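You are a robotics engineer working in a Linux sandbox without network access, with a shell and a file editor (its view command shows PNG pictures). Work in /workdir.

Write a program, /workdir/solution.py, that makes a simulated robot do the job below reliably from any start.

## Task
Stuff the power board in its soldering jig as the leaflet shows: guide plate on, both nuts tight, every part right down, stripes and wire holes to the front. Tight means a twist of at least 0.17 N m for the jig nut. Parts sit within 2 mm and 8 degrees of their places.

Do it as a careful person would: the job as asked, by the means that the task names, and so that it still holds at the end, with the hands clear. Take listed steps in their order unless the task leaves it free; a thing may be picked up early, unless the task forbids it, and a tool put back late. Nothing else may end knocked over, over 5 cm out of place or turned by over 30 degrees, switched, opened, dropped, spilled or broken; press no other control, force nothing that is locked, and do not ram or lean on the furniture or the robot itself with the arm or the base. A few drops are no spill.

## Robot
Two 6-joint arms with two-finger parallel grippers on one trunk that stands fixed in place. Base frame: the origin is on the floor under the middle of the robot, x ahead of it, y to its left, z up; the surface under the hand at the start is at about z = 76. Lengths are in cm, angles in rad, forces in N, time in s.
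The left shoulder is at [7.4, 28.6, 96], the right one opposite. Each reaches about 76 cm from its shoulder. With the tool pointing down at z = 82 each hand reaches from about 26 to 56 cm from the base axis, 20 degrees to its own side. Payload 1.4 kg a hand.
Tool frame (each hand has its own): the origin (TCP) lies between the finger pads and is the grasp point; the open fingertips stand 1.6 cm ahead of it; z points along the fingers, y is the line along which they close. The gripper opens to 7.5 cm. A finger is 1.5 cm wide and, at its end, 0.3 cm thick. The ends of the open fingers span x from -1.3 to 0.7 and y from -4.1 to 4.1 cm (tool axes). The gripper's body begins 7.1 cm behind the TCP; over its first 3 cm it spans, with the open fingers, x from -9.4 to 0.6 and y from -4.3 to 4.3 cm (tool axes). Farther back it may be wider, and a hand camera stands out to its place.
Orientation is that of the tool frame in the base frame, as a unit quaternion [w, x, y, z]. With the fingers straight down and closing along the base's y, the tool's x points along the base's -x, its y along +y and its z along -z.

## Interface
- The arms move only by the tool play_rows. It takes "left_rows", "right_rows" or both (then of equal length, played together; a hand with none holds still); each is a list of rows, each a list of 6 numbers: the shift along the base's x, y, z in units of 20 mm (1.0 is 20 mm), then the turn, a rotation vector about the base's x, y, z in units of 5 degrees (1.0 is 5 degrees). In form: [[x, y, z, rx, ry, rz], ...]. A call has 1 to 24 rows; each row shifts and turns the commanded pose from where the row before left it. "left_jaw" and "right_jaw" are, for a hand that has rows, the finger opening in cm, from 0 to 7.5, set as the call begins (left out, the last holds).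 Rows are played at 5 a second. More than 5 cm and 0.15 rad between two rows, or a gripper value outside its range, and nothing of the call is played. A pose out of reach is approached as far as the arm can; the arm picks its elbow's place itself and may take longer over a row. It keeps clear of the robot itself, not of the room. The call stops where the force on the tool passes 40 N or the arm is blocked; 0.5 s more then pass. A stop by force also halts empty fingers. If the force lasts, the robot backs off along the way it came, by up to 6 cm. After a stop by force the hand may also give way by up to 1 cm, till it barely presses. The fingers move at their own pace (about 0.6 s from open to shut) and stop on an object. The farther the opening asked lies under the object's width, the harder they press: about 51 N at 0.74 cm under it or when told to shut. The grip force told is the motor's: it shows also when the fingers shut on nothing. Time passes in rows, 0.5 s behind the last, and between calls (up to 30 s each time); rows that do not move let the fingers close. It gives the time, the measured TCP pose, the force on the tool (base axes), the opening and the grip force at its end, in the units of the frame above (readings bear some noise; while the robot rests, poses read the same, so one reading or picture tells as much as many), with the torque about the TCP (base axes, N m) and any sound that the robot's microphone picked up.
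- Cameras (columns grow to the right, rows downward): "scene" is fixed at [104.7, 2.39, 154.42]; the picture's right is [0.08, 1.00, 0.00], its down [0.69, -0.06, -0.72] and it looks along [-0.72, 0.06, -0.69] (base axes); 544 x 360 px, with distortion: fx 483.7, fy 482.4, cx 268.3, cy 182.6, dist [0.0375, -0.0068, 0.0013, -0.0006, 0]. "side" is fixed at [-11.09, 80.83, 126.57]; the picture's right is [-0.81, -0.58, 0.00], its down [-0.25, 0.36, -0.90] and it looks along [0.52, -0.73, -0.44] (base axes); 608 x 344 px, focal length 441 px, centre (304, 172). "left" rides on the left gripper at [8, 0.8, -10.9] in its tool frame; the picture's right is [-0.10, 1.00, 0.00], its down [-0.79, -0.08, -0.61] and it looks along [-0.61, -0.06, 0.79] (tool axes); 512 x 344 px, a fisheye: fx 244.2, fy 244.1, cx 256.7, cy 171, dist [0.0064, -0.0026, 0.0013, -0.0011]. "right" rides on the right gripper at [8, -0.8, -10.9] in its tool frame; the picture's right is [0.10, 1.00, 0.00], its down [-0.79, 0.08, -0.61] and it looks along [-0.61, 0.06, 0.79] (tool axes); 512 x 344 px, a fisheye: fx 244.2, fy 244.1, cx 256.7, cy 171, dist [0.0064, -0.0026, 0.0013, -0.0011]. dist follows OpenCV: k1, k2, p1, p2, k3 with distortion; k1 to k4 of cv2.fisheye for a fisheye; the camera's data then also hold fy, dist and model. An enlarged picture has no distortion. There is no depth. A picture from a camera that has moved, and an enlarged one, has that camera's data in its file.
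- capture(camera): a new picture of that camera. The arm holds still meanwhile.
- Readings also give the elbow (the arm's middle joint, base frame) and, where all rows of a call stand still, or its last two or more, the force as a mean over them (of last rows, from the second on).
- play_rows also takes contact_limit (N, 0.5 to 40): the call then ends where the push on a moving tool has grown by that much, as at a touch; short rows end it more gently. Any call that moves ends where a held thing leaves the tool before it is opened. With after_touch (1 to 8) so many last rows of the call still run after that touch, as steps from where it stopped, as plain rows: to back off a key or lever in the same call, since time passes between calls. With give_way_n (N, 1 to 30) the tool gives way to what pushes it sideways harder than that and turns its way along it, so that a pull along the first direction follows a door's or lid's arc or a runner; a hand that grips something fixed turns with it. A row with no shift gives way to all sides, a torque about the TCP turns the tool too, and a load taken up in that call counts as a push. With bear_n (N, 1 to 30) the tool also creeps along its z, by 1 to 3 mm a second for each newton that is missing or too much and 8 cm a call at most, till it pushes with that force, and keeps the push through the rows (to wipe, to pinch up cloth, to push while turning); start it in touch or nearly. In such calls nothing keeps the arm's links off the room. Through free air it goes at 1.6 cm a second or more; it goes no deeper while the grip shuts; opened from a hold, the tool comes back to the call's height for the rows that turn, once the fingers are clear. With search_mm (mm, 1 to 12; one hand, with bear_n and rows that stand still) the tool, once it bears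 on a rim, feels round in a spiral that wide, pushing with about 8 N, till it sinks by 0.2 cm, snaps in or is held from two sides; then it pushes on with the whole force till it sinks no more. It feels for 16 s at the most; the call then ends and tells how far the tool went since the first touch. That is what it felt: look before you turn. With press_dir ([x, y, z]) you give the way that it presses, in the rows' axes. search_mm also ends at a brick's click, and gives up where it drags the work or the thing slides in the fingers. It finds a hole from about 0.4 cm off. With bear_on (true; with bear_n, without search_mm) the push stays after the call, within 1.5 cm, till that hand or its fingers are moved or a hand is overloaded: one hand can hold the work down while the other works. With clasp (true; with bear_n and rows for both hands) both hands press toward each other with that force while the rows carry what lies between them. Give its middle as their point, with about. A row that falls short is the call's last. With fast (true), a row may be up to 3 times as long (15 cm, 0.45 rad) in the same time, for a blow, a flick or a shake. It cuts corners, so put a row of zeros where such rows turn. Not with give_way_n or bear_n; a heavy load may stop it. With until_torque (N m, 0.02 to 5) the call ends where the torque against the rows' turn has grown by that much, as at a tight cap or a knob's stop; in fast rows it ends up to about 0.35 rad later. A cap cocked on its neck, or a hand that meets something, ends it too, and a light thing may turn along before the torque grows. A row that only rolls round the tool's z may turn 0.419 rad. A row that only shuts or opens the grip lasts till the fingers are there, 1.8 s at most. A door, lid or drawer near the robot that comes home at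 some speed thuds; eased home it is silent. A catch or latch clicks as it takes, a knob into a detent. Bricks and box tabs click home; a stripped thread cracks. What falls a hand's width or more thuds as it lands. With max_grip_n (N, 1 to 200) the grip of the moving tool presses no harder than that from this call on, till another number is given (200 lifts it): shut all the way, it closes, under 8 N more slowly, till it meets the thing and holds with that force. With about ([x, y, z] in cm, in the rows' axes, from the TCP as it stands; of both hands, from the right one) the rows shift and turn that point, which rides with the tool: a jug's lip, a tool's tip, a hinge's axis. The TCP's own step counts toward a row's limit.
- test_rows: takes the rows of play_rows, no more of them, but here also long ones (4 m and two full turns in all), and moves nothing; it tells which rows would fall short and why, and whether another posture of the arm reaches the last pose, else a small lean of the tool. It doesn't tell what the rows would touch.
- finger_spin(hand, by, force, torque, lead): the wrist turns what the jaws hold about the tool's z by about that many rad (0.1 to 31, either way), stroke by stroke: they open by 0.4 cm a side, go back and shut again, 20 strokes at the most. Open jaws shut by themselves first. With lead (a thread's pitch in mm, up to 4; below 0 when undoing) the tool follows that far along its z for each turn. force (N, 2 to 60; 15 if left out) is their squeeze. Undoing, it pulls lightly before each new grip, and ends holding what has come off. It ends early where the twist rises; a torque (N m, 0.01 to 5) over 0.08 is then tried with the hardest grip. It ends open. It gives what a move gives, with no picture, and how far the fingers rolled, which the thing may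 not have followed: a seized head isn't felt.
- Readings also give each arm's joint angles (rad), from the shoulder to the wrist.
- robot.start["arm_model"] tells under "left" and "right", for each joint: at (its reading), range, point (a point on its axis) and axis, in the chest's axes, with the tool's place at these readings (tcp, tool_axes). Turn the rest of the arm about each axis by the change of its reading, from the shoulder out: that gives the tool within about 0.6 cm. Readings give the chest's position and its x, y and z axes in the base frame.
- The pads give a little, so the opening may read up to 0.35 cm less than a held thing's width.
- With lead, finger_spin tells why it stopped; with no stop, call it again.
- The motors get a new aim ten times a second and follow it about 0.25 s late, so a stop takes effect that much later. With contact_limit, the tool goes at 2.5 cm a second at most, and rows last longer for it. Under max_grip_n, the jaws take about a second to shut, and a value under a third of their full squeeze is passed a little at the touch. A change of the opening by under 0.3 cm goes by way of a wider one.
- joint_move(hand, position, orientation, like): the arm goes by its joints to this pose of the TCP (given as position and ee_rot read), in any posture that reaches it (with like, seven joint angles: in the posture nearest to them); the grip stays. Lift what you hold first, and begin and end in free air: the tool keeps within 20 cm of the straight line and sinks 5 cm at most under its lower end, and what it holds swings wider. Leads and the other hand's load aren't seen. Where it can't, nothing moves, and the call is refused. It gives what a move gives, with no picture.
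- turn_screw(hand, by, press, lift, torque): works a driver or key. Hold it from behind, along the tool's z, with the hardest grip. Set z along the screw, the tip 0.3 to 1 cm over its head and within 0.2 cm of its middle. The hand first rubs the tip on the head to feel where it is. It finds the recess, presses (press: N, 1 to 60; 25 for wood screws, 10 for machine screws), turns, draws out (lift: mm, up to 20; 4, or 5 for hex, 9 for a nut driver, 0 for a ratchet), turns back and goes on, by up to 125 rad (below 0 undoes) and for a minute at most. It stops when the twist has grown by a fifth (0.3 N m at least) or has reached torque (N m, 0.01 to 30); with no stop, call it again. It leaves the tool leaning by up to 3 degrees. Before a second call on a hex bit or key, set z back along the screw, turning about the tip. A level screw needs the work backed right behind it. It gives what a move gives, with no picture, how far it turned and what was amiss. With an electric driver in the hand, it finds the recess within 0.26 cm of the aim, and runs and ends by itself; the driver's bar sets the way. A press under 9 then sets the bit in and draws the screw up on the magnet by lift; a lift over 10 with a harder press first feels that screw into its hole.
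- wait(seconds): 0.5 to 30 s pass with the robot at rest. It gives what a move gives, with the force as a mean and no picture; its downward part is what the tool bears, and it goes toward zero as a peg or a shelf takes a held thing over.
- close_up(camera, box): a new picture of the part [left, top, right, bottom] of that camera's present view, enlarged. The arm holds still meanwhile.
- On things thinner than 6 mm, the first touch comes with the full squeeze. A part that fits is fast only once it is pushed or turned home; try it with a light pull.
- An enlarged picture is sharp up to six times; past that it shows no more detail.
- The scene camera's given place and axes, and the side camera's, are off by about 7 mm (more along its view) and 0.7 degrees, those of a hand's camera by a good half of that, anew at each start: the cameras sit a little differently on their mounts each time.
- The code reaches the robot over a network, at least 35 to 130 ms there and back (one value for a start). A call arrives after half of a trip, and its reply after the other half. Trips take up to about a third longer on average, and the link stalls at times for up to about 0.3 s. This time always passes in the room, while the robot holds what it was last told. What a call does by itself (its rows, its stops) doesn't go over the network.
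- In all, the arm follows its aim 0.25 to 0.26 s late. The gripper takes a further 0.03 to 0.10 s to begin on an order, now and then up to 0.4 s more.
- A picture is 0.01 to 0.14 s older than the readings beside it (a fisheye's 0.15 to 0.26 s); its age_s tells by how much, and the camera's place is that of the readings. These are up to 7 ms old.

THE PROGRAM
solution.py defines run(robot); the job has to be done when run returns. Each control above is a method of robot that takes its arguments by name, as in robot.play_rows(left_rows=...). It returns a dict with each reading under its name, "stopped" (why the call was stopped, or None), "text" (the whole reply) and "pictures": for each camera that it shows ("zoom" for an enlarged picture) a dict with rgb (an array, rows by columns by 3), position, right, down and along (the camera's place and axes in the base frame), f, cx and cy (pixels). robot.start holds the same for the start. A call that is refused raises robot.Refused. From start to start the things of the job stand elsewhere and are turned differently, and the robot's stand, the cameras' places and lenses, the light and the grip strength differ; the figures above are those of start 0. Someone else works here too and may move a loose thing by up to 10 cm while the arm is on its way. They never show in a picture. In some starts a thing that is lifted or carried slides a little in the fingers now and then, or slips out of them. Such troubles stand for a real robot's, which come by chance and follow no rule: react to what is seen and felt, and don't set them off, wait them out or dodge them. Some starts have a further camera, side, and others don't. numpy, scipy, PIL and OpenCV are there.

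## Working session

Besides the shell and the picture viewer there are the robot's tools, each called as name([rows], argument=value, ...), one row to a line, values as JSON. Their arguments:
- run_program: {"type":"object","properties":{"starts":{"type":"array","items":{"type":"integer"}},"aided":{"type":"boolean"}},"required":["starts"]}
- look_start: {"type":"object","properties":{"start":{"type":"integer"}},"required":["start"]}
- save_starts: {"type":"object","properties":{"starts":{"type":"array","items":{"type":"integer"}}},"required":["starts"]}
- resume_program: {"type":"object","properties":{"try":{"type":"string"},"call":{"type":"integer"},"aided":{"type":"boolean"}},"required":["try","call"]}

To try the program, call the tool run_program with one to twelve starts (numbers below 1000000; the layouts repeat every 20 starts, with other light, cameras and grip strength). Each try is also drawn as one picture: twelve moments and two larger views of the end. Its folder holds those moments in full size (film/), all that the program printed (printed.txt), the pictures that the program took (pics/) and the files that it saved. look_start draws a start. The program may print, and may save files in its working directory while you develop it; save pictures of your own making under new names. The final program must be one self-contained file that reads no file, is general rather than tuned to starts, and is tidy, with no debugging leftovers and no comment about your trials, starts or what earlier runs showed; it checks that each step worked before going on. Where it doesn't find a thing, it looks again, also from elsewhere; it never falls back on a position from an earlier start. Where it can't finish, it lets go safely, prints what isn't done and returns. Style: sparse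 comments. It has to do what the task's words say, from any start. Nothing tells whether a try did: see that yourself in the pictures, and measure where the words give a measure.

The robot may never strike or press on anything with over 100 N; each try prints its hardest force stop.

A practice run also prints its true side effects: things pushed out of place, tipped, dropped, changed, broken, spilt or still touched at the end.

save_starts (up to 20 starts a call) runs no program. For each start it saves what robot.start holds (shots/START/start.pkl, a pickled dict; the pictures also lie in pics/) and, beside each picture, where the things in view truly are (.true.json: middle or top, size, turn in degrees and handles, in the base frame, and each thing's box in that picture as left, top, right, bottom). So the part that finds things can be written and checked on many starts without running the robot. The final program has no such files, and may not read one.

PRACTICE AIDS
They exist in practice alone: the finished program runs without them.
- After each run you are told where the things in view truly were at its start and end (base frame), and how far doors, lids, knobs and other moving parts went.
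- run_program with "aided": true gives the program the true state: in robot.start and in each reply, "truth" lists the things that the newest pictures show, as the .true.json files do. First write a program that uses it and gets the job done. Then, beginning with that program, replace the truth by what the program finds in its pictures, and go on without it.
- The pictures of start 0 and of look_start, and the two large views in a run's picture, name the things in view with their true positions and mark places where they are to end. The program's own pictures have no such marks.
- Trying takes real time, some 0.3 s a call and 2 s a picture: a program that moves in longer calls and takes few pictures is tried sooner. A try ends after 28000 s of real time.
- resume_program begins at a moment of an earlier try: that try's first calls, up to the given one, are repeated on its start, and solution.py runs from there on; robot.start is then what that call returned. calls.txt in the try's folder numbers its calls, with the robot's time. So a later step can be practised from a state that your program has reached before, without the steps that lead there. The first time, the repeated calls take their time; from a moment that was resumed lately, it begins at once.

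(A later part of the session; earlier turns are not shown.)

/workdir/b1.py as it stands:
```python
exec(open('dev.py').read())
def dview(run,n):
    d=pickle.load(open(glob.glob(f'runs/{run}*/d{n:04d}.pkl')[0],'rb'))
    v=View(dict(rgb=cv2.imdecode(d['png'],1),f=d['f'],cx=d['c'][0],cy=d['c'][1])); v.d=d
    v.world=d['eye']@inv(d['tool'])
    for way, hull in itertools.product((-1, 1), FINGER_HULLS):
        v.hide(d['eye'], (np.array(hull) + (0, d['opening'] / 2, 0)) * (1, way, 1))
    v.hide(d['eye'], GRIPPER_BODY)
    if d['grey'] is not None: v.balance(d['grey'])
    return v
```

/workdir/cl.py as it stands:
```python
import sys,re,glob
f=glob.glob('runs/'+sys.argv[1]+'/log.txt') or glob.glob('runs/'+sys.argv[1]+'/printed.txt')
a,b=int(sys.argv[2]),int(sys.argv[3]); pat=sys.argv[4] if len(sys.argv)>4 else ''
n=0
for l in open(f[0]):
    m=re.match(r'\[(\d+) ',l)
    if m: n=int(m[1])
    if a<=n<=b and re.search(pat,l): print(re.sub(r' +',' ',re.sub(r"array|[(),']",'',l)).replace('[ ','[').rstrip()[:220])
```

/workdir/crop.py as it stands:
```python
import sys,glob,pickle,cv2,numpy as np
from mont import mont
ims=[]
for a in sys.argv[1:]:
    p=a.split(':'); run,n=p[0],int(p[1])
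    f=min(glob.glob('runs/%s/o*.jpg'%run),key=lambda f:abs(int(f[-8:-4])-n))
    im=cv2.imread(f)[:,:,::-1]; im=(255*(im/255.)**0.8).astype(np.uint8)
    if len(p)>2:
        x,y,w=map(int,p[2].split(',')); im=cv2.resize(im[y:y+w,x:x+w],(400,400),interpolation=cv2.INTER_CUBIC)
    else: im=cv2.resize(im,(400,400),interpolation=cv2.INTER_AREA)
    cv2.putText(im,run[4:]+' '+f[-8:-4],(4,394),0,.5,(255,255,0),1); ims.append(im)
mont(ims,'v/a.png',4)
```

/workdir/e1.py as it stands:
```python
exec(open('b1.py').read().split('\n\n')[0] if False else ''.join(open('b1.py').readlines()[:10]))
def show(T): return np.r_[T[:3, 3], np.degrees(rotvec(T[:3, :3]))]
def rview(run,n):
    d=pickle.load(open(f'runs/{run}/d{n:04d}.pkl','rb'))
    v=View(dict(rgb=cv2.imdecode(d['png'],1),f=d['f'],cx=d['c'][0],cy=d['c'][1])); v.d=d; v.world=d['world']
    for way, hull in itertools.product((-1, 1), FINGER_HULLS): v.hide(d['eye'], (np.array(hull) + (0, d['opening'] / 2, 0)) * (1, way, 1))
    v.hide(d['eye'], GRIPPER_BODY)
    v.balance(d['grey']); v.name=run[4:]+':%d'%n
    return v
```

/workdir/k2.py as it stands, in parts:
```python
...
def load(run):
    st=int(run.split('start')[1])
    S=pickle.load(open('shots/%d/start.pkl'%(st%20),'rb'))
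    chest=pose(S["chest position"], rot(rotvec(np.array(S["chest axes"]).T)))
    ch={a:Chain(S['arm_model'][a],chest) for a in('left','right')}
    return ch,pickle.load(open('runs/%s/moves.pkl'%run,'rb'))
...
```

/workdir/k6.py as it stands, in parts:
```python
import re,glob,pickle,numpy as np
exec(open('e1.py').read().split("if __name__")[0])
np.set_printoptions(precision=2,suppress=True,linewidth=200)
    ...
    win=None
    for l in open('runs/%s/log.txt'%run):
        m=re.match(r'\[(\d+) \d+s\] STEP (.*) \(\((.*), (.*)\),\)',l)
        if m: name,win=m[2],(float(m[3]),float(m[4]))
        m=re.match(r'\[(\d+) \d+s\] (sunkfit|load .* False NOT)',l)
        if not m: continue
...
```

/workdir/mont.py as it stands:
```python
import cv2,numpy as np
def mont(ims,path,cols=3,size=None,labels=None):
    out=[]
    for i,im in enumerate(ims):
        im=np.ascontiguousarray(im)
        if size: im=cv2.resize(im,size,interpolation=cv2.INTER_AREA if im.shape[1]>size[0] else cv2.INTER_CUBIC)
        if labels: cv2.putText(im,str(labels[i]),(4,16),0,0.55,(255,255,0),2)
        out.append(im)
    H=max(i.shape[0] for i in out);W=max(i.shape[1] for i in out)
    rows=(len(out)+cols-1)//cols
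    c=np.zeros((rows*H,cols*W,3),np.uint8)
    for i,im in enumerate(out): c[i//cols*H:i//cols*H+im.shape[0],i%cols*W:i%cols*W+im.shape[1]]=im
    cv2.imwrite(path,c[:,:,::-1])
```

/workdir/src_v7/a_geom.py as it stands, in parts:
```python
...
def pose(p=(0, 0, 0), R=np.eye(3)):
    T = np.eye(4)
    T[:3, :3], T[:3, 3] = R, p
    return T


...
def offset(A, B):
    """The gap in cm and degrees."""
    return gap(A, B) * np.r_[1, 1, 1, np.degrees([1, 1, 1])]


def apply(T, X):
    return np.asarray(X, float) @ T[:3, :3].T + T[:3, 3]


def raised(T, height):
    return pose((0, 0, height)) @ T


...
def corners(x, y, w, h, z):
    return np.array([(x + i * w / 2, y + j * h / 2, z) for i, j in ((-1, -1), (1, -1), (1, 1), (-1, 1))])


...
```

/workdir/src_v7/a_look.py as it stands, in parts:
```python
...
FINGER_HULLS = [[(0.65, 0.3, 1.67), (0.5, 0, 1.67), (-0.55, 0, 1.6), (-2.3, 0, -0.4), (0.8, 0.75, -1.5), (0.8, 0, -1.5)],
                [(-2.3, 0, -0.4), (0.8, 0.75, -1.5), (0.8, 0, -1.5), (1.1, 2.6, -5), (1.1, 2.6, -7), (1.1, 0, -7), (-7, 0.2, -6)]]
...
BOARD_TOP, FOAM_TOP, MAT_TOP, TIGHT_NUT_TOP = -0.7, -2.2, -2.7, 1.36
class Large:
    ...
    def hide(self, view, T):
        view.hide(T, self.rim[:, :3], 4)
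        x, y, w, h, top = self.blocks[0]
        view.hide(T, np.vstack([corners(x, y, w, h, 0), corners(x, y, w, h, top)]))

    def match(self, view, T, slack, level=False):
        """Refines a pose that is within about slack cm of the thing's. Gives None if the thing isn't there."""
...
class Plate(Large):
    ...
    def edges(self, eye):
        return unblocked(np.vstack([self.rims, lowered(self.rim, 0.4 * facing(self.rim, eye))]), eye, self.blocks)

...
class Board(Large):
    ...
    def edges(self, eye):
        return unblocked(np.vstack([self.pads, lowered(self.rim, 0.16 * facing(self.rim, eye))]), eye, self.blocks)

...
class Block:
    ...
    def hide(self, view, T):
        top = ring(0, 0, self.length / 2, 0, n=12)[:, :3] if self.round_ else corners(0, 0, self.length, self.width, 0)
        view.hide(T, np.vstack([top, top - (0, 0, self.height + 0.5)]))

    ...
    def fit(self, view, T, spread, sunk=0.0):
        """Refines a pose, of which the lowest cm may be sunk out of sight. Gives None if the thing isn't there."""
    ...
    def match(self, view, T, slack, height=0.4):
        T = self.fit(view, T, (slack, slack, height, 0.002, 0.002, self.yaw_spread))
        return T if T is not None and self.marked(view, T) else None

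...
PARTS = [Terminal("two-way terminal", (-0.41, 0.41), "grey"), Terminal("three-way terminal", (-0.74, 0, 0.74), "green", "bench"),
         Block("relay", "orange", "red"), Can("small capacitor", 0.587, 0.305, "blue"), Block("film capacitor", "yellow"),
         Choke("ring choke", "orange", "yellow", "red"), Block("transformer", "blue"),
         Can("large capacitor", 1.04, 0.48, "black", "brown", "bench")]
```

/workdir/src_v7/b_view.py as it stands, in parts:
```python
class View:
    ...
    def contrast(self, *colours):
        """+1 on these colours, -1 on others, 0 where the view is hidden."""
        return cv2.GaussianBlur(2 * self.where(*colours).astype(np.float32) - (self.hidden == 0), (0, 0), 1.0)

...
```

```bash
cd /workdir; python cl.py 026_start21 476 530 | cut -c1-170; python crop.py 026_start21:496 026_start21:506 026_start21:584 026_start21:580
```

```text
[476 751s] go right [26. -44. 95.] miss [0.19 0.07 -0.1 -0.34 -0.58 0.83]
[477 756s] go left [41.18 -8.4 83.29] miss [0.27 -0.26 0.63 -1.07 -0.53 0.16]
[478 756s] observe left [-0.04 0.11 -0.19 0.22 0.24 0.05] 150
[478 756s] anchor True
[478 756s] sight_small relay [[18.41 -4.05 -0.05 0. 0. 0.61]]
[479 757s] go left [41.21 -8.36 81.88] miss [-0.2 0.28 -0.36 0.41 0.55 0.13]
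[480 757s] observe left [-0.03 0. -0.04 0.07 0.04 -0.07] 127
[480 757s] anchor True
[480 757s] sight_small relay [[18.4 -4.1 -0. 0. 0. 0.95]]
[481 759s] go left [41.17 -8.35 80.34] miss [0.05 -0.02 0.09 0.07 0.05 0.17]
[481 759s] settle True 0 [0.05 -0.01 0.08 0.07 0.05 0.17]
[482 761s] grip 0 1.91 57.8
[483 763s] go left [41.08 -8.3 86.7 ] miss [-0.05 0.04 0.45 -0.16 -0.12 -0.12]
[484 763s] load relay True [0. 0.14 0.38 -0.77 -0.14 0.05] 0.68 25
[485 766s] go left [43.59 18.27 86.7 ] miss [0.01 -0.37 -0.06 -0.07 -0.08 -0.39]
[486 766s] load relay True [-0. -0.03 0.01 0.08 0.01 -0.03] 1.00 34
[486 766s] observe left [-0.06 -0.02 -0.01 0.01 0.03 -0.08] 298
[486 766s] anchor True
[487 768s] go left [43.77 18.22 82.99] miss [0.04 -0.28 0.1 0.03 -0.49 -0.36]
[489 770s] settle True 2 [-0.04 0.05 0.02 0.18 -0.03 0.05]
[490 770s] load relay False [0. 0.05 -0.03 0.08 -0.03 0.03] 1.00 34
[490 770s] observe left [-0.1 -0.01 -0.14 -0.02 0.27 0.02] 173
[490 770s] anchor True
[490 770s] held_off [0.12 0.15 1.36 10.7 -8.67 0.01]
[490 770s] held_off [0.12 0.15 1.36 10.7 -8.67 0.01]
[491 772s] dip np.float640.28040241466304217
[491 772s] held_off [0.09 0.05 1.1 10.33 -8.56 0.04]
[491 772s] held_off [0.09 0.05 1.1 10.33 -8.56 0.04]
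[491 772s] held_off [0.09 0.05 1.1 10.33 -8.56 0.04]
[492 774s] held_off [-0.04 0.14 0.07 0.21 -0.38 0.1 ]
[492 774s] creep [-0.04 0.14 0.07 0.21 -0.38 0.1 ] F [-2.5 1.1 1.8]
[492 774s] held_off [0.17 0.35 0.35 10.51 -8.63 0.08]
[492 774s] held_off [0.17 0.35 0.35 10.51 -8.63 0.08]
[492 774s] held_off [0.17 0.35 0.35 10.51 -8.63 0.08]
[492 774s] held_off [0.17 0.35 0.35 10.51 -8.63 0.08]
[493 776s] held_off [0.09 0.11 0.06 -0.53 0.43 0.09]
[493 776s] creep [0.09 0.11 0.06 -0.53 0.43 0.09] F [0.7 -1.1 -0.5]
[494 778s] bear 2 F [-4.1 2.9 1.6] Tz 0.01 None
[495 780s] held_off [-0.09 -0.08 0.44 -0.24 0.24 -0.22]
[495 780s] creep [-0.09 -0.08 0.44 -0.24 0.24 -0.22] F [-5. 1.8 10.2]
[495 780s] held_off [-0.09 -0.08 0.24 -0.24 0.24 -0.22]
[496 780s] load relay False NOT SEEN 0.68 19
[496 780s] observe left [0.14 -0.05 0.13 -0.02 -0.31 -0.02] 145
[496 780s] anchor True
[496 780s] held_off [-0.05 0.08 0.37 0.08 0.23 -0.24]
[496 780s] held_off [-0.05 0.08 0.37 0.08 0.23 -0.24]
[496 780s] lower_in np.False_ 12 False
[497 781s] go left [44. 18. 83.25] miss [-0.2 0.15 -0.25 0.39 0.47 0.07]
[498 783s] go left [43.57 18.28 86.7 ] miss [0.16 0.08 0.12 -0.35 -0.21 0.01]
[499 783s] load relay True [0. 0.03 -0.02 0.11 -0.05 0.07] 0.94 32
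[499 783s] observe left [-0.11 -0.01 -0.04 -0.01 0.16 -0.06] 301
[499 783s] anchor True
[500 785s] go left [43.69 18.23 83.02] miss [0.16 0.06 0.18 0.03 -0.43 0.03]
[500 785s] settle True 0 [0.11 0.09 0.19 0.12 -0.17 0.04]
[501 785s] load relay False [0. 0.03 -0.02 0.07 -0.03 0.03] 1.00 34
[501 785s] observe left [-0.1 -0.02 -0.13 0.04 0.24 -0.07] 164
[501 785s] anchor True
[501 785s] held_off [0.15 -0.08 1.21 10.34 -8.5 -0.05]
[501 785s] held_off [0.15 -0.08 1.21 10.34 -8.5 -0.05]
[501 785s] held_off [0.15 -0.08 1.21 10.34 -8.5 -0.05]
[501 785s] held_off [0.15 -0.08 1.21 10.34 -8.5 -0.05]
[502 787s] held_off [0.04 0.11 0.09 0.33 -0.34 -0.05]
[502 787s] creep [0.04 0.11 0.09 0.33 -0.34 -0.05] F [-3.1 0.8 3.3]
[502 787s] held_off [0.25 0.31 0.37 10.65 -8.58 -0.06]
[502 787s] held_off [0.25 0.31 0.37 10.65 -8.58 -0.06]
[502 787s] held_off [0.25 0.31 0.37 10.65 -8.58 -0.06]
[502 787s] held_off [0.25 0.31 0.37 10.65 -8.58 -0.06]
[503 789s] held_off [0.19 0.26 0.06 -0.01 0.47 -0.23]
[503 789s] creep [0.19 0.26 0.06 -0.01 0.47 -0.23] F [0.5 -2.5 0.2]
[504 791s] bear 2 F [-3.2 1.2 0.8] Tz -0.1 None
[505 793s] held_off [-0.16 -0.03 0.42 -0.08 -0.08 0.05]
[505 793s] creep [-0.16 -0.03 0.42 -0.08 -0.08 0.05] F [-7.1 1.7 10.4]
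[505 793s] held_off [-0.16 -0.03 0.22 -0.08 -0.08 0.05]
[506 793s] load relay False NOT SEEN 0.71 20
[506 793s] observe left [0.14 -0.12 0.12 -0.22 -0.31 0.04] 145
[506 793s] anchor True
[506 793s] held_off [-0.04 0.13 0.33 0.24 -0.29 0.08]
[506 793s] held_off [-0.04 0.13 0.33 0.24 -0.29 0.08]
[506 793s] lower_in np.False_ 9 False
[507 794s] go left [43.99 18.01 83.25] miss [-0.04 0.02 0.01 0.14 0.38 0. ]
[508 796s] go left [43.66 18.28 86.7 ] miss [-0.16 -0.16 -0.01 -0.03 -0.1 -0.3 ]
[509 796s] load relay True [-0. -0.06 0.03 -0.02 0.01 -0.03] 1.00 34
[509 796s] observe left [-0.14 -0. -0.1 -0.01 0.25 -0. ] 300
[509 796s] anchor True
[510 798s] go left [43.87 18.22 83.01] miss [0.17 -0.09 0.11 -0.07 -0.45 -0.01]
[513 801s] settle True 3 [0.03 -0.03 0.05 0.12 -0.07 -0.1 ]
[514 801s] load relay False [0. 0. -0. -0.03 -0. 0. ] 1.00 34
[514 801s] observe left [-0.1 -0.06 -0.12 0.04 0.22 -0.13] 174
[514 801s] anchor True
[514 801s] held_off [0.08 0.01 1.38 10.56 -8.51 -0.03]
[514 801s] held_off [0.08 0.01 1.38 10.56 -8.51 -0.03]
[515 802s] dip np.float640.29573147104151865
[515 802s] held_off [0.03 -0.16 1.02 9.97 -8.33 0. ]
[515 802s] held_off [0.03 -0.16 1.02 9.97 -8.33 0. ]
[515 802s] held_off [0.03 -0.16 1.02 9.97 -8.33 0. ]
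[516 804s] held_off [-0.06 -0.01 0.1 -0.02 -0.27 -0.03]
[516 804s] creep [-0.06 -0.01 0.1 -0.02 -0.27 -0.03] F [-2.3 0. 2.9]
[516 804s] held_off [0.15 0.19 0.35 10.3 -8.52 -0.06]
[516 804s] held_off [0.15 0.19 0.35 10.3 -8.52 -0.06]
[516 804s] held_off [0.15 0.19 0.35 10.3 -8.52 -0.06]
[516 804s] held_off [0.15 0.19 0.35 10.3 -8.52 -0.06]
[517 806s] held_off [0.14 -0.04 0.03 -0.77 0.31 -0.12]
[517 806s] creep [0.14 -0.04 0.03 -0.77 0.31 -0.12] F [-0.1 -2.6 -0.9]
[518 808s] bear 2 F [-4.1 1.8 2.5] Tz 0.04 None
[519 810s] held_off [-0.12 -0.17 0.46 -0.41 -0.06 -0.31]
[519 810s] creep [-0.12 -0.17 0.46 -0.41 -0.06 -0.31] F [-2.7 1. 11.9]
[519 810s] held_off [-0.12 -0.17 0.26 -0.41 -0.06 -0.31]
[520 810s] load relay False NOT SEEN 0.69 20
[520 810s] observe left [0.09 -0.08 0.1 -0.1 -0.21 -0.07] 145
[520 810s] anchor True
[520 810s] held_off [-0.04 -0.07 0.36 -0.19 -0.15 -0.38]
[520 810s] held_off [-0.04 -0.07 0.36 -0.19 -0.15 -0.38]
[520 810s] lower_in np.False_ 13 False
[521 812s] go left [44. 18.01 83.25] miss [-0.08 0.04 -0.21 0.12 0.34 -0.01]
[522 813s] go left [43.42 18.28 86.7 ] miss [0.16 -0.04 0.17 -0.4 -0.57 -0.08]
[523 813s] load relay True [0. -0.16 0.09 -0.16 -0. -0.01] 0.91 31
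[523 813s] observe left [-0.07 0.02 -0.03 0.02 0.14 0.01] 293
[523 813s] anchor True
[524 815s] go left [43.74 18.21 82.95] miss [0.07 0.01 0.08 0.13 -0.25 -0.09]
[524 815s] settle True 0 [0.05 0.02 0.08 0.17 -0.14 -0.09]
[525 815s] load relay False [0. 0.15 -0.08 0.07 -0.03 0.03] 0.97 33
[525 815s] observe left [-0.04 0.01 -0.08 0.05 0.12 0. ] 169
[525 815s] anchor True
[525 815s] held_off [0.07 0.22 1.34 10.66 -8.56 0.13]
[525 815s] held_off [0.07 0.22 1.34 10.66 -8.56 0.13]
[526 817s] dip np.float640.2565707285994119
[526 817s] held_off [0.04 0.14 1.08 10.33 -8.46 0.15]
[526 817s] held_off [0.04 0.14 1.08 10.33 -8.46 0.15]
[526 817s] held_off [0.04 0.14 1.08 10.33 -8.46 0.15]
[527 818s] held_off [-0.03 0.23 0.1 0.21 -0.42 0.08]
[527 818s] creep [-0.03 0.23 0.1 0.21 -0.42 0.08] F [-3. 1.3 1.8]
[527 818s] held_off [0.17 0.43 0.39 10.52 -8.68 0.06]
[527 818s] held_off [0.17 0.43 0.39 10.52 -8.68 0.06]
[527 818s] held_off [0.17 0.43 0.39 10.52 -8.68 0.06]
[527 818s] held_off [0.17 0.43 0.39 10.52 -8.68 0.06]
[528 821s] held_off [0.14 0.28 0.06 -0.35 0.3 -0.2 ]
[528 821s] creep [0.14 0.28 0.06 -0.35 0.3 -0.2 ] F [1.8 -1.8 -0.2]
[529 823s] bear 2 F [-4.4 1.9 2. ] Tz 0.0 None
[530 824s] held_off [-0.14 0.06 0.47 -0.27 -0.24 -0.29]
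[530 824s] creep [-0.14 0.06 0.47 -0.27 -0.24 -0.29] F [-5. 2. 11.1]
[530 824s] held_off [-0.14 0.06 0.27 -0.27 -0.24 -0.29]
```

View /workdir/v/a.png

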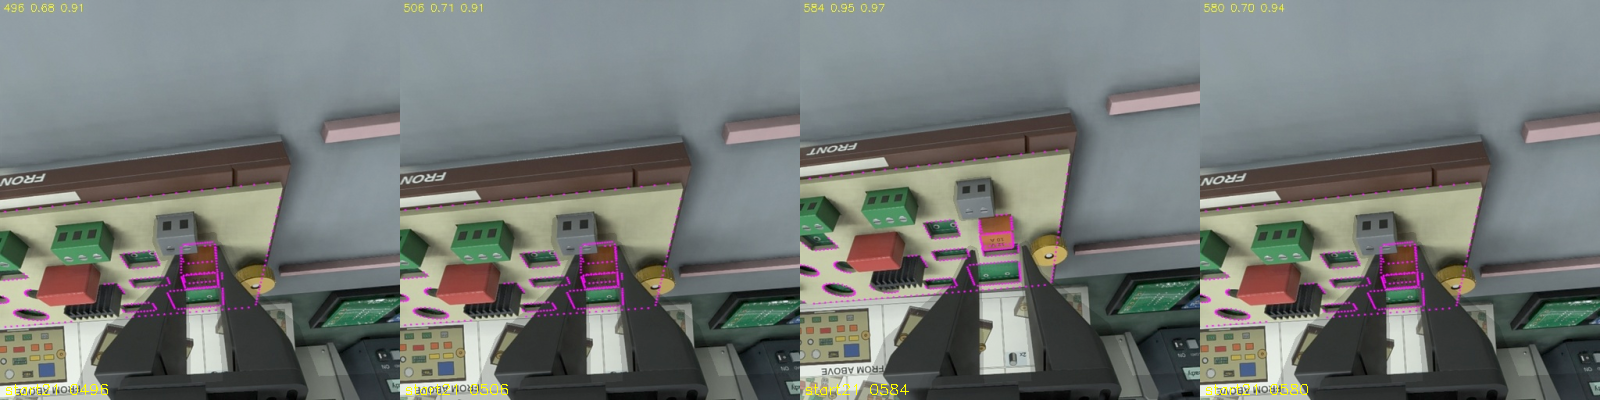

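```bash
cd /workdir; cat > k7.py <<'EOF'
import re,glob,pickle,numpy as np,sys
exec(open('e1.py').read().split("if __name__")[0])
np.set_printoptions(precision=2,suppress=True,linewidth=200)
K={k.name:k for k in PARTS}
def rawfit(self,view,T,spread,sunk):
    shown=lambda eye:(lambda e:e[e[:,2]>sunk-self.height-0.1])(self.edges(eye))
    colour=view.contrast(*self.colours)*30
    T,share=view.fit(T,shown,spread,(3,2,1.5),colour,3,T)
    return T,share,view.points
for run in sys.argv[1:]:
    win=None
    for l in open('runs/%s/log.txt'%run):
        m=re.match(r'\[(\d+) \d+s\] STEP (.*) \(\((.*), (.*)\),\)',l)
        if m: name,win=m[2],(float(m[3]),float(m[4]))
        m=re.match(r'\[(\d+) \d+s\] (sunkfit|load .* False NOT)',l)
        if not m: continue
        n=int(m[1]); v=rview(run,n); d=v.d; kind=K[name]
        home=d['plate']@pose((*win,BOARD_TOP+kind.height))
        eye=inv(v.world)[:3,3]; limit=norm(home[:2,3]-eye[:2])-1
        for x,y,w,h,top in d['blocks']:
            if norm(apply(d['plate'],(x,y,0))[:2]-eye[:2])<limit: v.hide(v.world@d['plate'],np.vstack([corners(x,y,w,h,0),corners(x,y,w,h,top)]),2)
        out=[]
        for dz in (-0.6,-0.4,-0.2,0,0.2,0.4,0.6):
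            s,share,pts=rawfit(kind,v,v.world@raised(home,dz),(0.05,0.05,0.1,0.002,0.002,kind.yaw_spread if kind.round_ else 0.02),1.0)
            o=offset(home,inv(v.world)@s)
            out.append('%5.2f %5.2f %.2f %2d'%(o[1],o[2],share,pts))
        print(run[-2:],n,name[:7],m[2][:4],' | '.join(out))
EOF
python k7.py 026_start20 026_start21
```

```text
20 373 two-way sunk  0.01 -0.48 0.66 50 | -0.03 -0.42 0.71 54 |  0.03 -0.07 0.88 67 | -0.00 -0.02 0.91 69 | -0.04  0.03 0.92 70 |  0.02  0.33 0.67 51 |  0.03  0.67 0.38 29
20 456 three-w sunk -0.01 -0.37 0.68 65 | -0.04 -0.35 0.69 66 |  0.02  0.03 0.91 87 | -0.01  0.05 0.97 93 | -0.04  0.07 0.97 93 |  0.03  0.46 0.58 56 |  0.00  0.48 0.59 57
20 486 three-w sunk -0.05 -0.62 0.44 42 | -0.07 -0.37 0.69 66 | -0.03  0.01 1.00 96 | -0.06  0.04 1.00 96 | -0.09  0.08 1.00 96 | -0.01  0.39 0.57 55 |  0.01  0.69 0.42 40
20 507 three-w sunk -0.03 -0.42 0.62 60 | -0.08 -0.34 0.59 57 | -0.02 -0.01 1.00 96 | -0.05  0.03 1.00 96 | -0.08  0.07 1.00 96 |  0.00  0.36 0.57 55 |  0.03  0.72 0.44 42
20 531 relay sunk -0.02 -0.63 0.69 38 | -0.00 -0.35 0.65 36 |  0.03 -0.01 0.98 53 |  0.00  0.02 0.98 53 | -0.03  0.06 0.94 51 |  0.01  0.30 0.76 39 |  0.03  0.60 0.85 41
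20 564 relay sunk -0.02 -0.68 0.60 31 | -0.02 -0.41 0.49 26 | -0.00  0.03 0.95 53 | -0.02  0.04 0.95 53 | -0.04  0.05 0.95 53 |  0.00  0.47 0.67 39 |  0.01  0.68 0.71 41
20 590 relay sunk -0.02 -0.59 0.62 30 |  0.02 -0.29 0.69 33 |  0.02 -0.01 0.93 43 | -0.02  0.02 0.96 44 | -0.05  0.06 0.96 44 |  0.01  0.43 0.72 31 | -0.02  0.48 0.69 29
20 615 relay sunk -0.04 -0.65 0.63 36 | -0.02 -0.33 0.59 33 | -0.00 -0.02 0.98 49 | -0.04  0.02 1.00 49 | -0.07  0.06 1.00 49 |  0.01  0.48 0.64 30 | -0.03  0.53 0.66 31
20 647 small c sunk  0.01 -0.59 0.53 35 |  0.03 -0.26 0.47 31 |  0.03  0.02 0.91 60 |  0.00  0.05 0.91 60 | -0.03  0.08 0.91 60 | -0.06  0.11 0.89 59 | -0.00  0.60 0.50 33
20 675 small c sunk  0.02 -0.55 0.42 28 |  0.08 -0.03 0.89 59 |  0.04  0.02 0.94 62 |  0.00  0.06 0.94 62 | -0.03  0.10 0.94 62 | -0.07  0.14 0.94 62 |  0.01  0.64 0.50 33
20 705 film ca sunk -0.03 -0.70 0.55 31 | -0.01 -0.35 0.76 44 |  0.01  0.02 1.00 60 | -0.01  0.03 1.00 60 | -0.03  0.05 1.00 60 | -0.00  0.36 0.82 47 |  0.01  0.59 0.68 36
20 730 film ca sunk -0.00 -0.59 0.17  2 | -0.00 -0.14 0.62 32 | -0.01 -0.13 0.69 36 | -0.01  0.07 0.91 49 | -0.01  0.07 0.91 49 | -0.00  0.27 0.50 28 | -0.01  0.68 0.42 25
20 758 ring ch sunk  0.01 -0.34 0.09  3 |  0.03 -0.05 0.51 19 |  0.00  0.07 0.74 28 | -0.01  0.08 0.74 28 | -0.03  0.09 0.74 28 | -0.04  0.10 0.79 30 | -0.05  0.13 0.79 30
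20 797 large c sunk  0.03 -0.44 0.33 23 |  0.01 -0.40 0.36 25 |  0.03  0.06 0.89 63 |  0.02  0.07 0.89 63 | -0.00  0.08 0.89 63 | -0.01  0.19 0.39 28 |  0.00  0.57 0.46 33
20 820 large c sunk  0.01 -0.60 0.27 14 | -0.00 -0.43 0.25 13 |  0.04  0.03 0.59 37 |  0.02  0.10 0.49 32 |  0.00  0.11 0.50 32 | -0.01  0.34 0.33 19 |  0.00  0.64 0.39 24
20 822 large c sunk  0.00 -0.61 0.36 19 |  0.04 -0.13 0.40 24 |  0.04  0.05 0.60 38 |  0.04  0.10 0.70 46 |  0.01  0.12 0.70 47 | -0.02  0.30 0.48 29 | -0.00  0.64 0.42 26
21 400 two-way sunk  0.01 -0.47 0.58 44 | -0.03 -0.41 0.62 47 |  0.04 -0.06 0.97 74 |  0.00 -0.01 0.97 74 | -0.03  0.03 0.99 75 |  0.03  0.35 0.45 34 |  0.04  0.65 0.29 22
21 422 three-w sunk -0.01 -0.45 0.54 52 | -0.03 -0.42 0.61 59 | -0.03 -0.18 0.54 52 | -0.03  0.05 0.96 92 | -0.04  0.06 0.96 92 |  0.02  0.44 0.49 47 |  0.00  0.53 0.38 36
21 454 three-w sunk -0.03 -0.45 0.48 46 | -0.08 -0.37 0.50 48 | -0.02 -0.02 0.98 94 | -0.05  0.02 0.98 94 | -0.09  0.06 0.98 94 |  0.01  0.40 0.50 48 |  0.02  0.65 0.39 37
21 475 three-w sunk -0.04 -0.41 0.47 45 | -0.08 -0.34 0.58 56 | -0.02 -0.02 0.97 93 | -0.05  0.02 1.00 96 | -0.08  0.06 1.00 96 | -0.00  0.38 0.53 51 |  0.05  0.71 0.39 37
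21 496 relay load  0.01 -0.51 0.38  8 | -0.01 -0.48 0.42 10 | -0.00 -0.19 0.52 11 | -0.00 -0.03 0.29  6 |  0.03  0.41 0.86 19 |  0.00  0.43 0.82 18 | -0.02  0.44 0.86 18
21 506 relay load  0.01 -0.51 0.38  8 | -0.01 -0.48 0.43  9 |  0.00 -0.19 0.50 11 | -0.00 -0.02 0.33  7 |  0.03  0.42 0.82 18 |  0.00  0.43 0.82 18 | -0.02  0.45 0.82 18
21 520 relay load  0.01 -0.51 0.38  8 | -0.01 -0.48 0.43  9 | -0.00 -0.20 0.55 12 | -0.00 -0.02 0.33  7 |  0.03  0.42 0.86 19 |  0.01  0.43 0.86 19 | -0.02  0.51 0.77 17
21 543 relay load  0.02 -0.46 0.43  9 | -0.00 -0.43 0.48 10 | -0.00 -0.15 0.50 11 |  0.00  0.03 0.33  7 |  0.03  0.35 0.33  7 |  0.01  0.48 0.86 19 | -0.02  0.50 0.86 19
21 553 relay load  0.01 -0.52 0.43  9 | -0.01 -0.49 0.43  9 | -0.00 -0.20 0.55 12 | -0.00 -0.03 0.33  7 |  0.04  0.42 0.86 19 |  0.01  0.43 0.86 19 | -0.02  0.56 0.55 12
21 580 relay load  0.01 -0.51 0.38  8 | -0.01 -0.48 0.48 10 |  0.00 -0.20 0.55 12 | -0.00 -0.02 0.33  7 |  0.03  0.41 0.82 18 |  0.01  0.43 0.82 18 | -0.01  0.45 0.95 21
21 584 relay sunk -0.01 -0.60 0.75 41 | -0.01 -0.44 0.62 35 |  0.03 -0.02 0.97 56 | -0.01  0.02 0.97 56 | -0.03  0.05 0.97 56 |  0.04  0.48 0.72 42 |  0.01  0.51 0.71 41
21 606 relay sunk -0.01 -0.59 0.48 25 | -0.02 -0.34 0.49 26 | -0.01 -0.15 0.54 29 | -0.01  0.05 0.91 50 | -0.03  0.06 0.91 50 | -0.00  0.42 0.58 33 | -0.00  0.63 0.59 34
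21 634 relay sunk -0.04 -0.58 0.46 26 | -0.01 -0.26 0.60 35 | -0.01 -0.01 0.93 54 | -0.05  0.02 0.91 53 | -0.08  0.06 0.91 53 |  0.04  0.39 0.72 42 |  0.00  0.44 0.69 40
21 660 relay sunk -0.09 -0.68 0.55 32 | -0.04 -0.34 0.74 43 | -0.03 -0.01 0.98 57 | -0.06  0.03 0.98 57 | -0.09  0.06 0.98 57 |  0.05  0.43 0.71 41 |  0.02  0.49 0.72 42
21 727 small c sunk  0.01 -0.57 0.48 32 |  0.05 -0.01 0.89 59 |  0.02  0.03 0.88 58 | -0.01  0.05 0.89 59 | -0.05  0.08 0.88 58 | -0.08  0.11 0.88 58 | -0.00  0.63 0.38 23
21 752 small c sunk  0.05 -0.33 0.35 23 |  0.06  0.01 0.83 55 |  0.03  0.04 0.83 55 | -0.01  0.07 0.85 56 | -0.04  0.10 0.85 56 | -0.07  0.13 0.85 56 | -0.00  0.62 0.45 30
21 778 film ca sunk -0.02 -0.64 0.60 33 |  0.01 -0.33 0.64 36 |  0.00  0.02 0.98 57 | -0.02  0.03 0.98 57 |  0.04  0.30 0.87 52 |  0.01  0.34 0.78 47 | -0.00  0.66 0.72 43
21 820 film ca sunk  0.02 -0.44 0.61 20 |  0.00 -0.44 0.59 22 | -0.01 -0.20 0.76 38 |  0.01  0.02 0.56 31 | -0.01  0.14 0.30 16 | -0.00  0.39 0.47 27 |  0.03  0.54 0.49 29
21 822 film ca sunk -0.01 -0.41 0.53 28 | -0.02 -0.40 0.54 29 | -0.02 -0.16 0.69 38 | -0.03  0.04 0.84 49 | -0.04  0.05 0.86 50 |  0.01  0.35 0.66 39 |  0.00  0.46 0.43 26
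21 846 ring ch sunk  0.01 -0.37 0.10  3 |  0.03  0.02 0.92 33 | -0.00  0.07 0.87 33 | -0.01  0.08 0.89 34 | -0.03  0.09 0.92 35 | -0.04  0.10 0.92 35 | -0.04  0.13 0.82 31
21 880 transfo sunk -0.06 -0.65 0.34 36 | -0.11 -0.12 1.00 108 | -0.11 -0.12 1.00 108 | -0.12 -0.11 1.00 108 |  0.02  0.00 0.32 35 |  0.04  0.47 0.30 34 |  0.04  0.62 0.24 27
21 914 large c sunk  0.00 -0.57 0.28 20 |  0.04 -0.08 0.61 44 | -0.01  0.04 0.76 55 | -0.02  0.07 0.71 51 | -0.03  0.08 0.71 51 | -0.03  0.23 0.39 28 | -0.02  0.50 0.36 26
21 936 large c sunk  0.06 -0.28 0.38 26 |  0.02  0.00 0.97 70 | -0.01  0.03 0.97 70 | -0.03  0.04 0.97 70 | -0.06  0.06 0.97 70 | -0.08  0.08 0.99 71 | -0.02  0.50 0.33 24
```

```bash
cd /workdir; cat mv.py; python mv.py 026_start21 476 487; grep -h "load .* True" runs/026_start2*/log.txt | awk '{print}' | grep -v "board\|plate" | awk -F'[][]' '{split($4,a," "); if (a[2]>0.12||a[2]<-0.12||a[3]>0.12||a[3]<-0.12) print}' | cut -c1-120
```

```text
import sys,pickle,numpy as np
np.set_printoptions(linewidth=220,suppress=True,precision=0)
M=pickle.load(open('runs/%s/moves.pkl'%sys.argv[1],'rb')); a,b=int(sys.argv[2]),int(sys.argv[3])
for n,side,q,c,cm,q2,band,free,tool,rd,fn in M:
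    if a<=n<=b:
        i=lambda v: ' '.join('%5d'%x for x in np.round(v*1000))
        mot=np.array(rd[9:])[[0,1,3,4,5,6]]
        print(n,fn[:6].ljust(6),len(cm),'q',i(q2),'| dq',i(q2-q),'| cmd-q',i(cm[-1]-q2),'| sl0',i(c-q),'| F',np.array(rd[:3]))
        if len(sys.argv)>4: print('    band',i(band))
476 follow 15 q  -526   121  1830  1210  1537  -543 | dq -1248  -773   749   187  -117 -1273 | cmd-q    -3    15    -7     5    17   -20 | sl0     0   -35   -15    17    -8     2 | F [-5.  4. -4.]
477 follow 22 q   849  1066   824  1055  1854   771 | dq  1347  1057 -1133  -165   264  1269 | cmd-q     6    25    16   -22    12    15 | sl0    -9    18   -18    12    15   -15 | F [0. 1. 2.]
479 follow 2 q   848  1063   844  1003  1854   776 | dq    -1    -3    19   -52     0     5 | cmd-q    -9   -37    33   -17   -19    15 | sl0     8    34    16   -15    16    14 | F [  8. -11.  -1.]
481 follow 5 q   848  1071   907   944  1853   783 | dq     0     8    63   -59    -1     7 | cmd-q    -9    40     5    -5   -16    16 | sl0    -9   -37    19   -16   -19    13 | F [-2.  3.  2.]
482 grip   3 q   848  1078   907   942  1853   787 | dq     0     7     0    -2     0     4 | cmd-q    -9    29    11    -7   -16    11 | sl0    -9    36    11    -9   -16    15 | F [-0. -0.  3.]
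483 follow 6 q   846  1058   693  1180  1853   787 | dq    -2   -20  -213   238     0     0 | cmd-q    -8    23   -15    18   -16     9 | sl0    -9    29    11    -7   -16    11 | F [-8. 10. -3.]
485 follow 12 q   282   245  2101   256  1610   264 | dq  -564  -813  1407  -924  -243  -522 | cmd-q     0   -19    14   -19   -16   -11 | sl0    -8    23   -16    16   -16     9 | F [ 6. -2. -1.]
487 follow 6 q   283   340  2162    96  1607   268 | dq     1    95    61  -160    -3     4 | cmd-q    16    20    19   -23   -13    13 | sl0     0   -21    16   -16   -16   -13 | F [ 1. -0.  3.]
[243 401s] load nut True [0.   0.19 0.02 0.54 0.08 0.  ] 0.90 65
[390 675s] load three-way terminal True [-0.01 -0.06  0.17  0.19 -0.04  0.12] 0.98 82
[574 941s] load relay True [-0.02  0.21 -0.03 -0.09  0.14 -0.2 ] 0.95 40
[624 1010s] load small capacitor True [ 0.01 -0.08  0.13  0.19  0.04 -1.33] 0.88 58
[690 1101s] load film capacitor True [ 0.01 -0.37  0.03  3.2  -0.14  0.01] 0.84 43
[692 1105s] load film capacitor True [-0.03  0.23 -0.12 -4.   -0.31  0.05] 0.70 48
[714 1134s] load film capacitor True [-0.02  0.08 -0.5  -8.16 -0.05  0.04] 0.87 52
[740 1173s] load ring choke True [ 0.04  0.06 -0.14  0.07 -0.52 -0.08] 0.79 63
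[387 624s] load two-way terminal True [-0.01  0.14  0.15 -1.37 -0.64  0.22] 0.60 35
[409 655s] load three-way terminal True [ 0.01  0.6  -0.3  -9.24 -0.61  0.05] 0.55 48
[484 763s] load relay True [ 0.    0.14  0.38 -0.77 -0.14  0.05] 0.68 25
[523 813s] load relay True [ 0.   -0.16  0.09 -0.16 -0.   -0.01] 0.91 31
[534 828s] load relay True [ 0.    0.14 -0.06  0.07  0.03 -0.03] 0.88 30
[570 874s] load relay True [ 0.    0.13 -0.06  0.03  0.03 -0.04] 1.00 34
[592 904s] load relay True [-0.03 -0.26  0.03 -0.1  -0.04  0.05] 0.93 42
[594 908s] load relay True [ 0.02  0.14 -0.04 -0.11 -0.05  0.06] 0.91 40
[644 978s] load relay True [-0.    0.37  0.02 -0.27  0.04 -0.06] 0.90 35
[709 1060s] load small capacitor True [ 0.03  0.42 -0.23  2.22  0.02 -1.75] 0.75 45
[735 1092s] load small capacitor True [ 0.01  0.03  0.2   0.3   0.08 -0.78] 0.91 62
[762 1134s] load film capacitor True [-0.   -0.13  0.24 -0.27  0.02  0.01] 0.63 45
[788 1168s] load film capacitor True [ 0.01 -0.03  0.15 -0.57 -0.63  0.1 ] 0.98 54
[863 1278s] load transformer True [-0.02 -0.06 -0.16  0.05 -0.21  0.5 ] 0.94 92
[898 1326s] load large capacitor True [ 0.02  0.05  0.15  0.54  1.   -1.29] 0.84 65
[923 1360s] load large capacitor True [ 0.01  0.15  0.19  0.91  0.16 -0.62] 0.84 61
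```

```bash
cd /workdir; python crop.py 026_start21:478 026_start21:480 026_start21:484 026_start21:486
```

```text
(no output)
```

View /workdir/v/a.png

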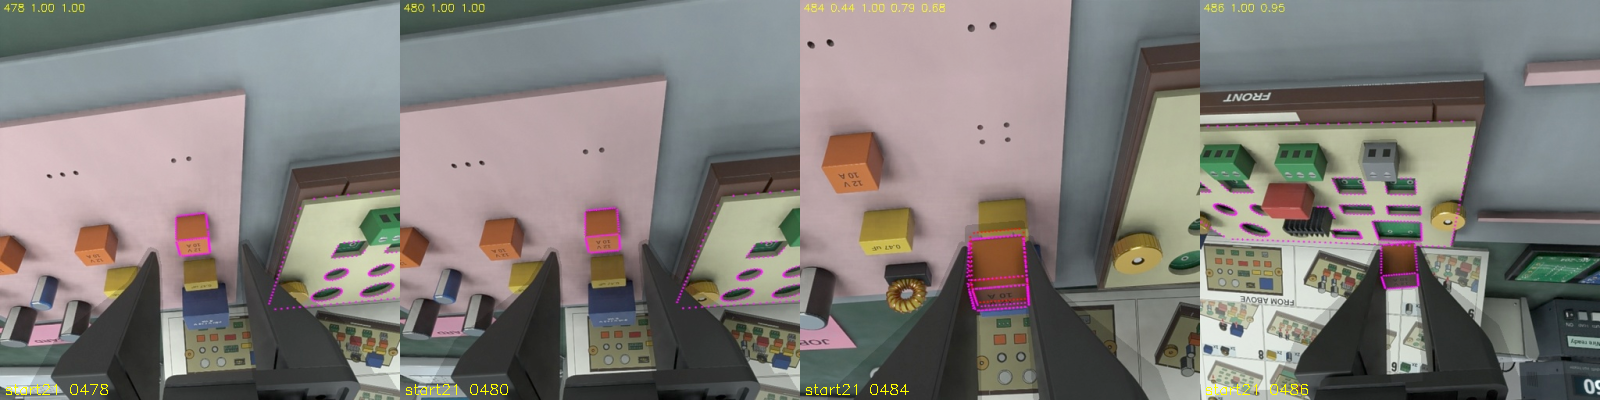

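```bash
cd /workdir; cat > k8.py <<'EOF'
import re,glob,pickle,numpy as np,sys
exec(open('e1.py').read().split("if __name__")[0])
np.set_printoptions(precision=2,suppress=True,linewidth=200)
K={k.name:k for k in PARTS}
for run in sys.argv[1:]:
    L=open('runs/%s/log.txt'%run).read().split('\n'); last=None
    for i,l in enumerate(L):
        m=re.match(r'\[(\d+) \d+s\] load (.*) False',l)
        if m and m[2] in K: last=int(m[1]),m[2]
        m=re.match(r'\[(\d+) \d+s\] lower_in',l)
        if not m: continue
        d=pickle.load(open(f'runs/{run}/d{last[0]:04d}.pkl','rb')); kind=K[last[1]]
        tip=apply(inv(d['local']),np.array(FINGER_HULLS[0])+(0,d['opening']/2,0))[:,2].min()
        print(run[-2:],m[1],last[1][:9],'floor %.2f'%(-(kind.height+BOARD_TOP)-tip),L[i-1].split('held_off')[-1][:40],l.split('lower_in')[1])
EOF
python k8.py 026_start20 026_start21
```

```text
20 369 two-way t floor 0.02  [-0.15 -0.21 -0.1  -0.45  0.25  0.1 ]  (np.True_, 13, False)
20 404 three-way floor 0.16  [-0.2  -0.15  0.64 -0.29  0.59  0.21]  (False, 14, False)
20 415 three-way floor 0.17  [-0.17 -0.13  0.68 -0.35  0.13  0.33]  (False, 10, False)
20 427 three-way floor 0.14  [-0.09 -0.12  0.61 -0.15  0.14 -0.11]  (False, 11, False)
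20 439 three-way floor 0.14  [-0.13  0.01  0.67  0.13  0.39 -0.04]  (False, 11, False)
20 452 three-way floor 0.17  [-0.13 -0.24  0.07 -0.76 -0.03  0.03]  (np.True_, 12, True)
20 482 three-way floor 0.13  [ 0.13 -0.17 -0.11  0.02 -0.29 -0.04]  (np.True_, 16, False)
20 503 three-way floor -0.10  [ 0.1  -0.07 -0.09  0.03 -0.62  0.01]  (np.True_, 9, False)
20 527 relay floor 0.04  [-0.08 -0.02 -0.15  0.22 -0.16 -0.1 ]  (np.True_, 10, False)
20 550 relay floor -0.02  [-0.01  0.03  0.59  0.35  0.18 -0.09]  (np.False_, 10, False)
20 560 relay floor -0.01  [-0.17 -0.41 -0.1  -1.02 -0.08 -0.3 ]  (np.True_, 9, False)
20 586 relay floor 0.01  [ 0.17 -0.08 -0.22  0.09 -0.33  0.12]  (np.True_, 12, False)
20 611 relay floor 0.11  [ 0.2  -0.14 -0.17 -0.3  -0.41  0.18]  (np.True_, 13, False)
20 643 small cap floor 0.10  [ 0.04  0.15 -0.11 -0.22 -0.48  0.22]  (np.True_, 19, False)
20 671 small cap floor 0.00  [ 0.02  0.06 -0.1  -0.49  0.05  0.28]  (np.True_, 15, False)
20 701 film capa floor 0.10  [-0.1  -0.23 -0.03 -0.47  0.23 -0.04]  (np.True_, 11, False)
20 726 film capa floor -0.58  [-0.19 -0.22 -0.13 -1.09  0.1   0.58]  (np.True_, 12, False)
20 754 ring chok floor -0.95  [ 0.01 -0.04 -0.14  0.03 -0.19 -0.64]  (np.True_, 14, False)
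20 782 large cap floor -1.18  [ 0.46 -0.19  0.54 -0.07 -1.11  0.22]  (False, 9, False)
20 793 large cap floor -1.18  [ 0.05  0.06 -0.18 -0.34 -0.24  0.19]  (np.True_, 10, False)
20 816 large cap floor -1.14  [ 0.06  0.02 -0.25 -0.15 -0.27  0.3 ]  (np.True_, 10, False)
21 396 two-way t floor 0.22  [-0.16 -0.16  0.02 -0.54  0.24  0.07]  (np.True_, 9, False)
21 418 three-way floor -0.15  [-0.13 -0.04 -0.27  0.1  -0.05  0.42]  (np.True_, 9, False)
21 450 three-way floor 0.16  [ 0.27 -0.03 -0.17  0.26 -0.41 -0.14]  (np.True_, 16, False)
21 471 three-way floor 0.08  [ 0.26 -0.02 -0.15 -0.19 -0.38 -0.29]  (np.True_, 9, False)
21 496 relay floor 0.49  [-0.05  0.08  0.37  0.08  0.23 -0.24]  (np.False_, 12, False)
21 506 relay floor 0.45  [-0.04  0.13  0.33  0.24 -0.29  0.08]  (np.False_, 9, False)
21 520 relay floor 0.48  [-0.04 -0.07  0.36 -0.19 -0.15 -0.38]  (np.False_, 13, False)
21 531 relay floor 0.49  [-0.04 -0.01  0.47 -0.24 -0.41 -0.29]  (np.False_, 10, False)
21 543 relay floor 0.54  [-0.04  0.05  0.42  0.06 -0.18 -0.12]  (np.False_, 11, True)
21 553 relay floor 0.49  [-0.04 -0.24  0.37 -0.73 -0.29 -0.34]  (np.False_, 9, False)
21 567 relay floor 0.48  [-0.03  0.13  0.47  0.6  -0.57  0.2 ]  (np.False_, 13, False)
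21 580 relay floor 0.48  [-0.04  0.08  0.36 -0.11 -0.33 -0.35]  (np.False_, 12, False)
21 602 relay floor -0.22  [-0.15 -0.37 -0.07 -1.02  0.57 -0.26]  (np.True_, 10, False)
21 630 relay floor 0.03  [ 0.22 -0.14 -0.14 -0.34 -0.66  0.29]  (np.True_, 14, False)
21 656 relay floor 0.06  [ 0.2  -0.12 -0.22 -0.69 -0.8   0.05]  (np.True_, 12, False)
21 690 small cap floor 0.34  [ 0.04 -0.17  0.24 -0.36 -0.19  1.11]  (np.False_, 21, False)
21 706 small cap floor 0.44  [ 0.04 -0.27  0.3  -0.61 -0.27  1.21]  (np.False_, 15, False)
21 723 small cap floor 0.20  [ 0.21 -0.08 -0.05 -0.4  -0.09 -0.14]  (np.True_, 16, False)
21 748 small cap floor 0.09  [ 0.1  -0.15 -0.13 -0.36  0.02  0.26]  (np.True_, 13, False)
21 774 film capa floor -0.11  [-0.2  -0.12 -0.18 -0.7   0.18  0.09]  (np.True_, 12, False)
21 802 film capa floor 0.08  [-0.41  0.2   0.6   0.39  0.24  0.85]  (np.False_, 14, False)
21 816 film capa floor 0.07  [-0.29 -0.28 -0.05 -0.89 -0.11  0.42]  (np.True_, 13, False)
21 842 ring chok floor -0.88  [ 0.02  0.02 -0.28 -0.31  0.1   0.01]  (np.True_, 11, False)
21 876 transform floor -1.36  [-0.16 -0.16 -0.09 -0.43 -0.08  0.09]  (np.True_, 13, False)
21 910 large cap floor -0.97  [ 0.1   0.13 -0.14 -0.07  0.05  0.3 ]  (np.True_, 12, False)
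21 932 large cap floor -0.88  [ 0.14  0.06 -0.19 -0.39 -0.14  0.13]  (np.True_, 9, False)
```

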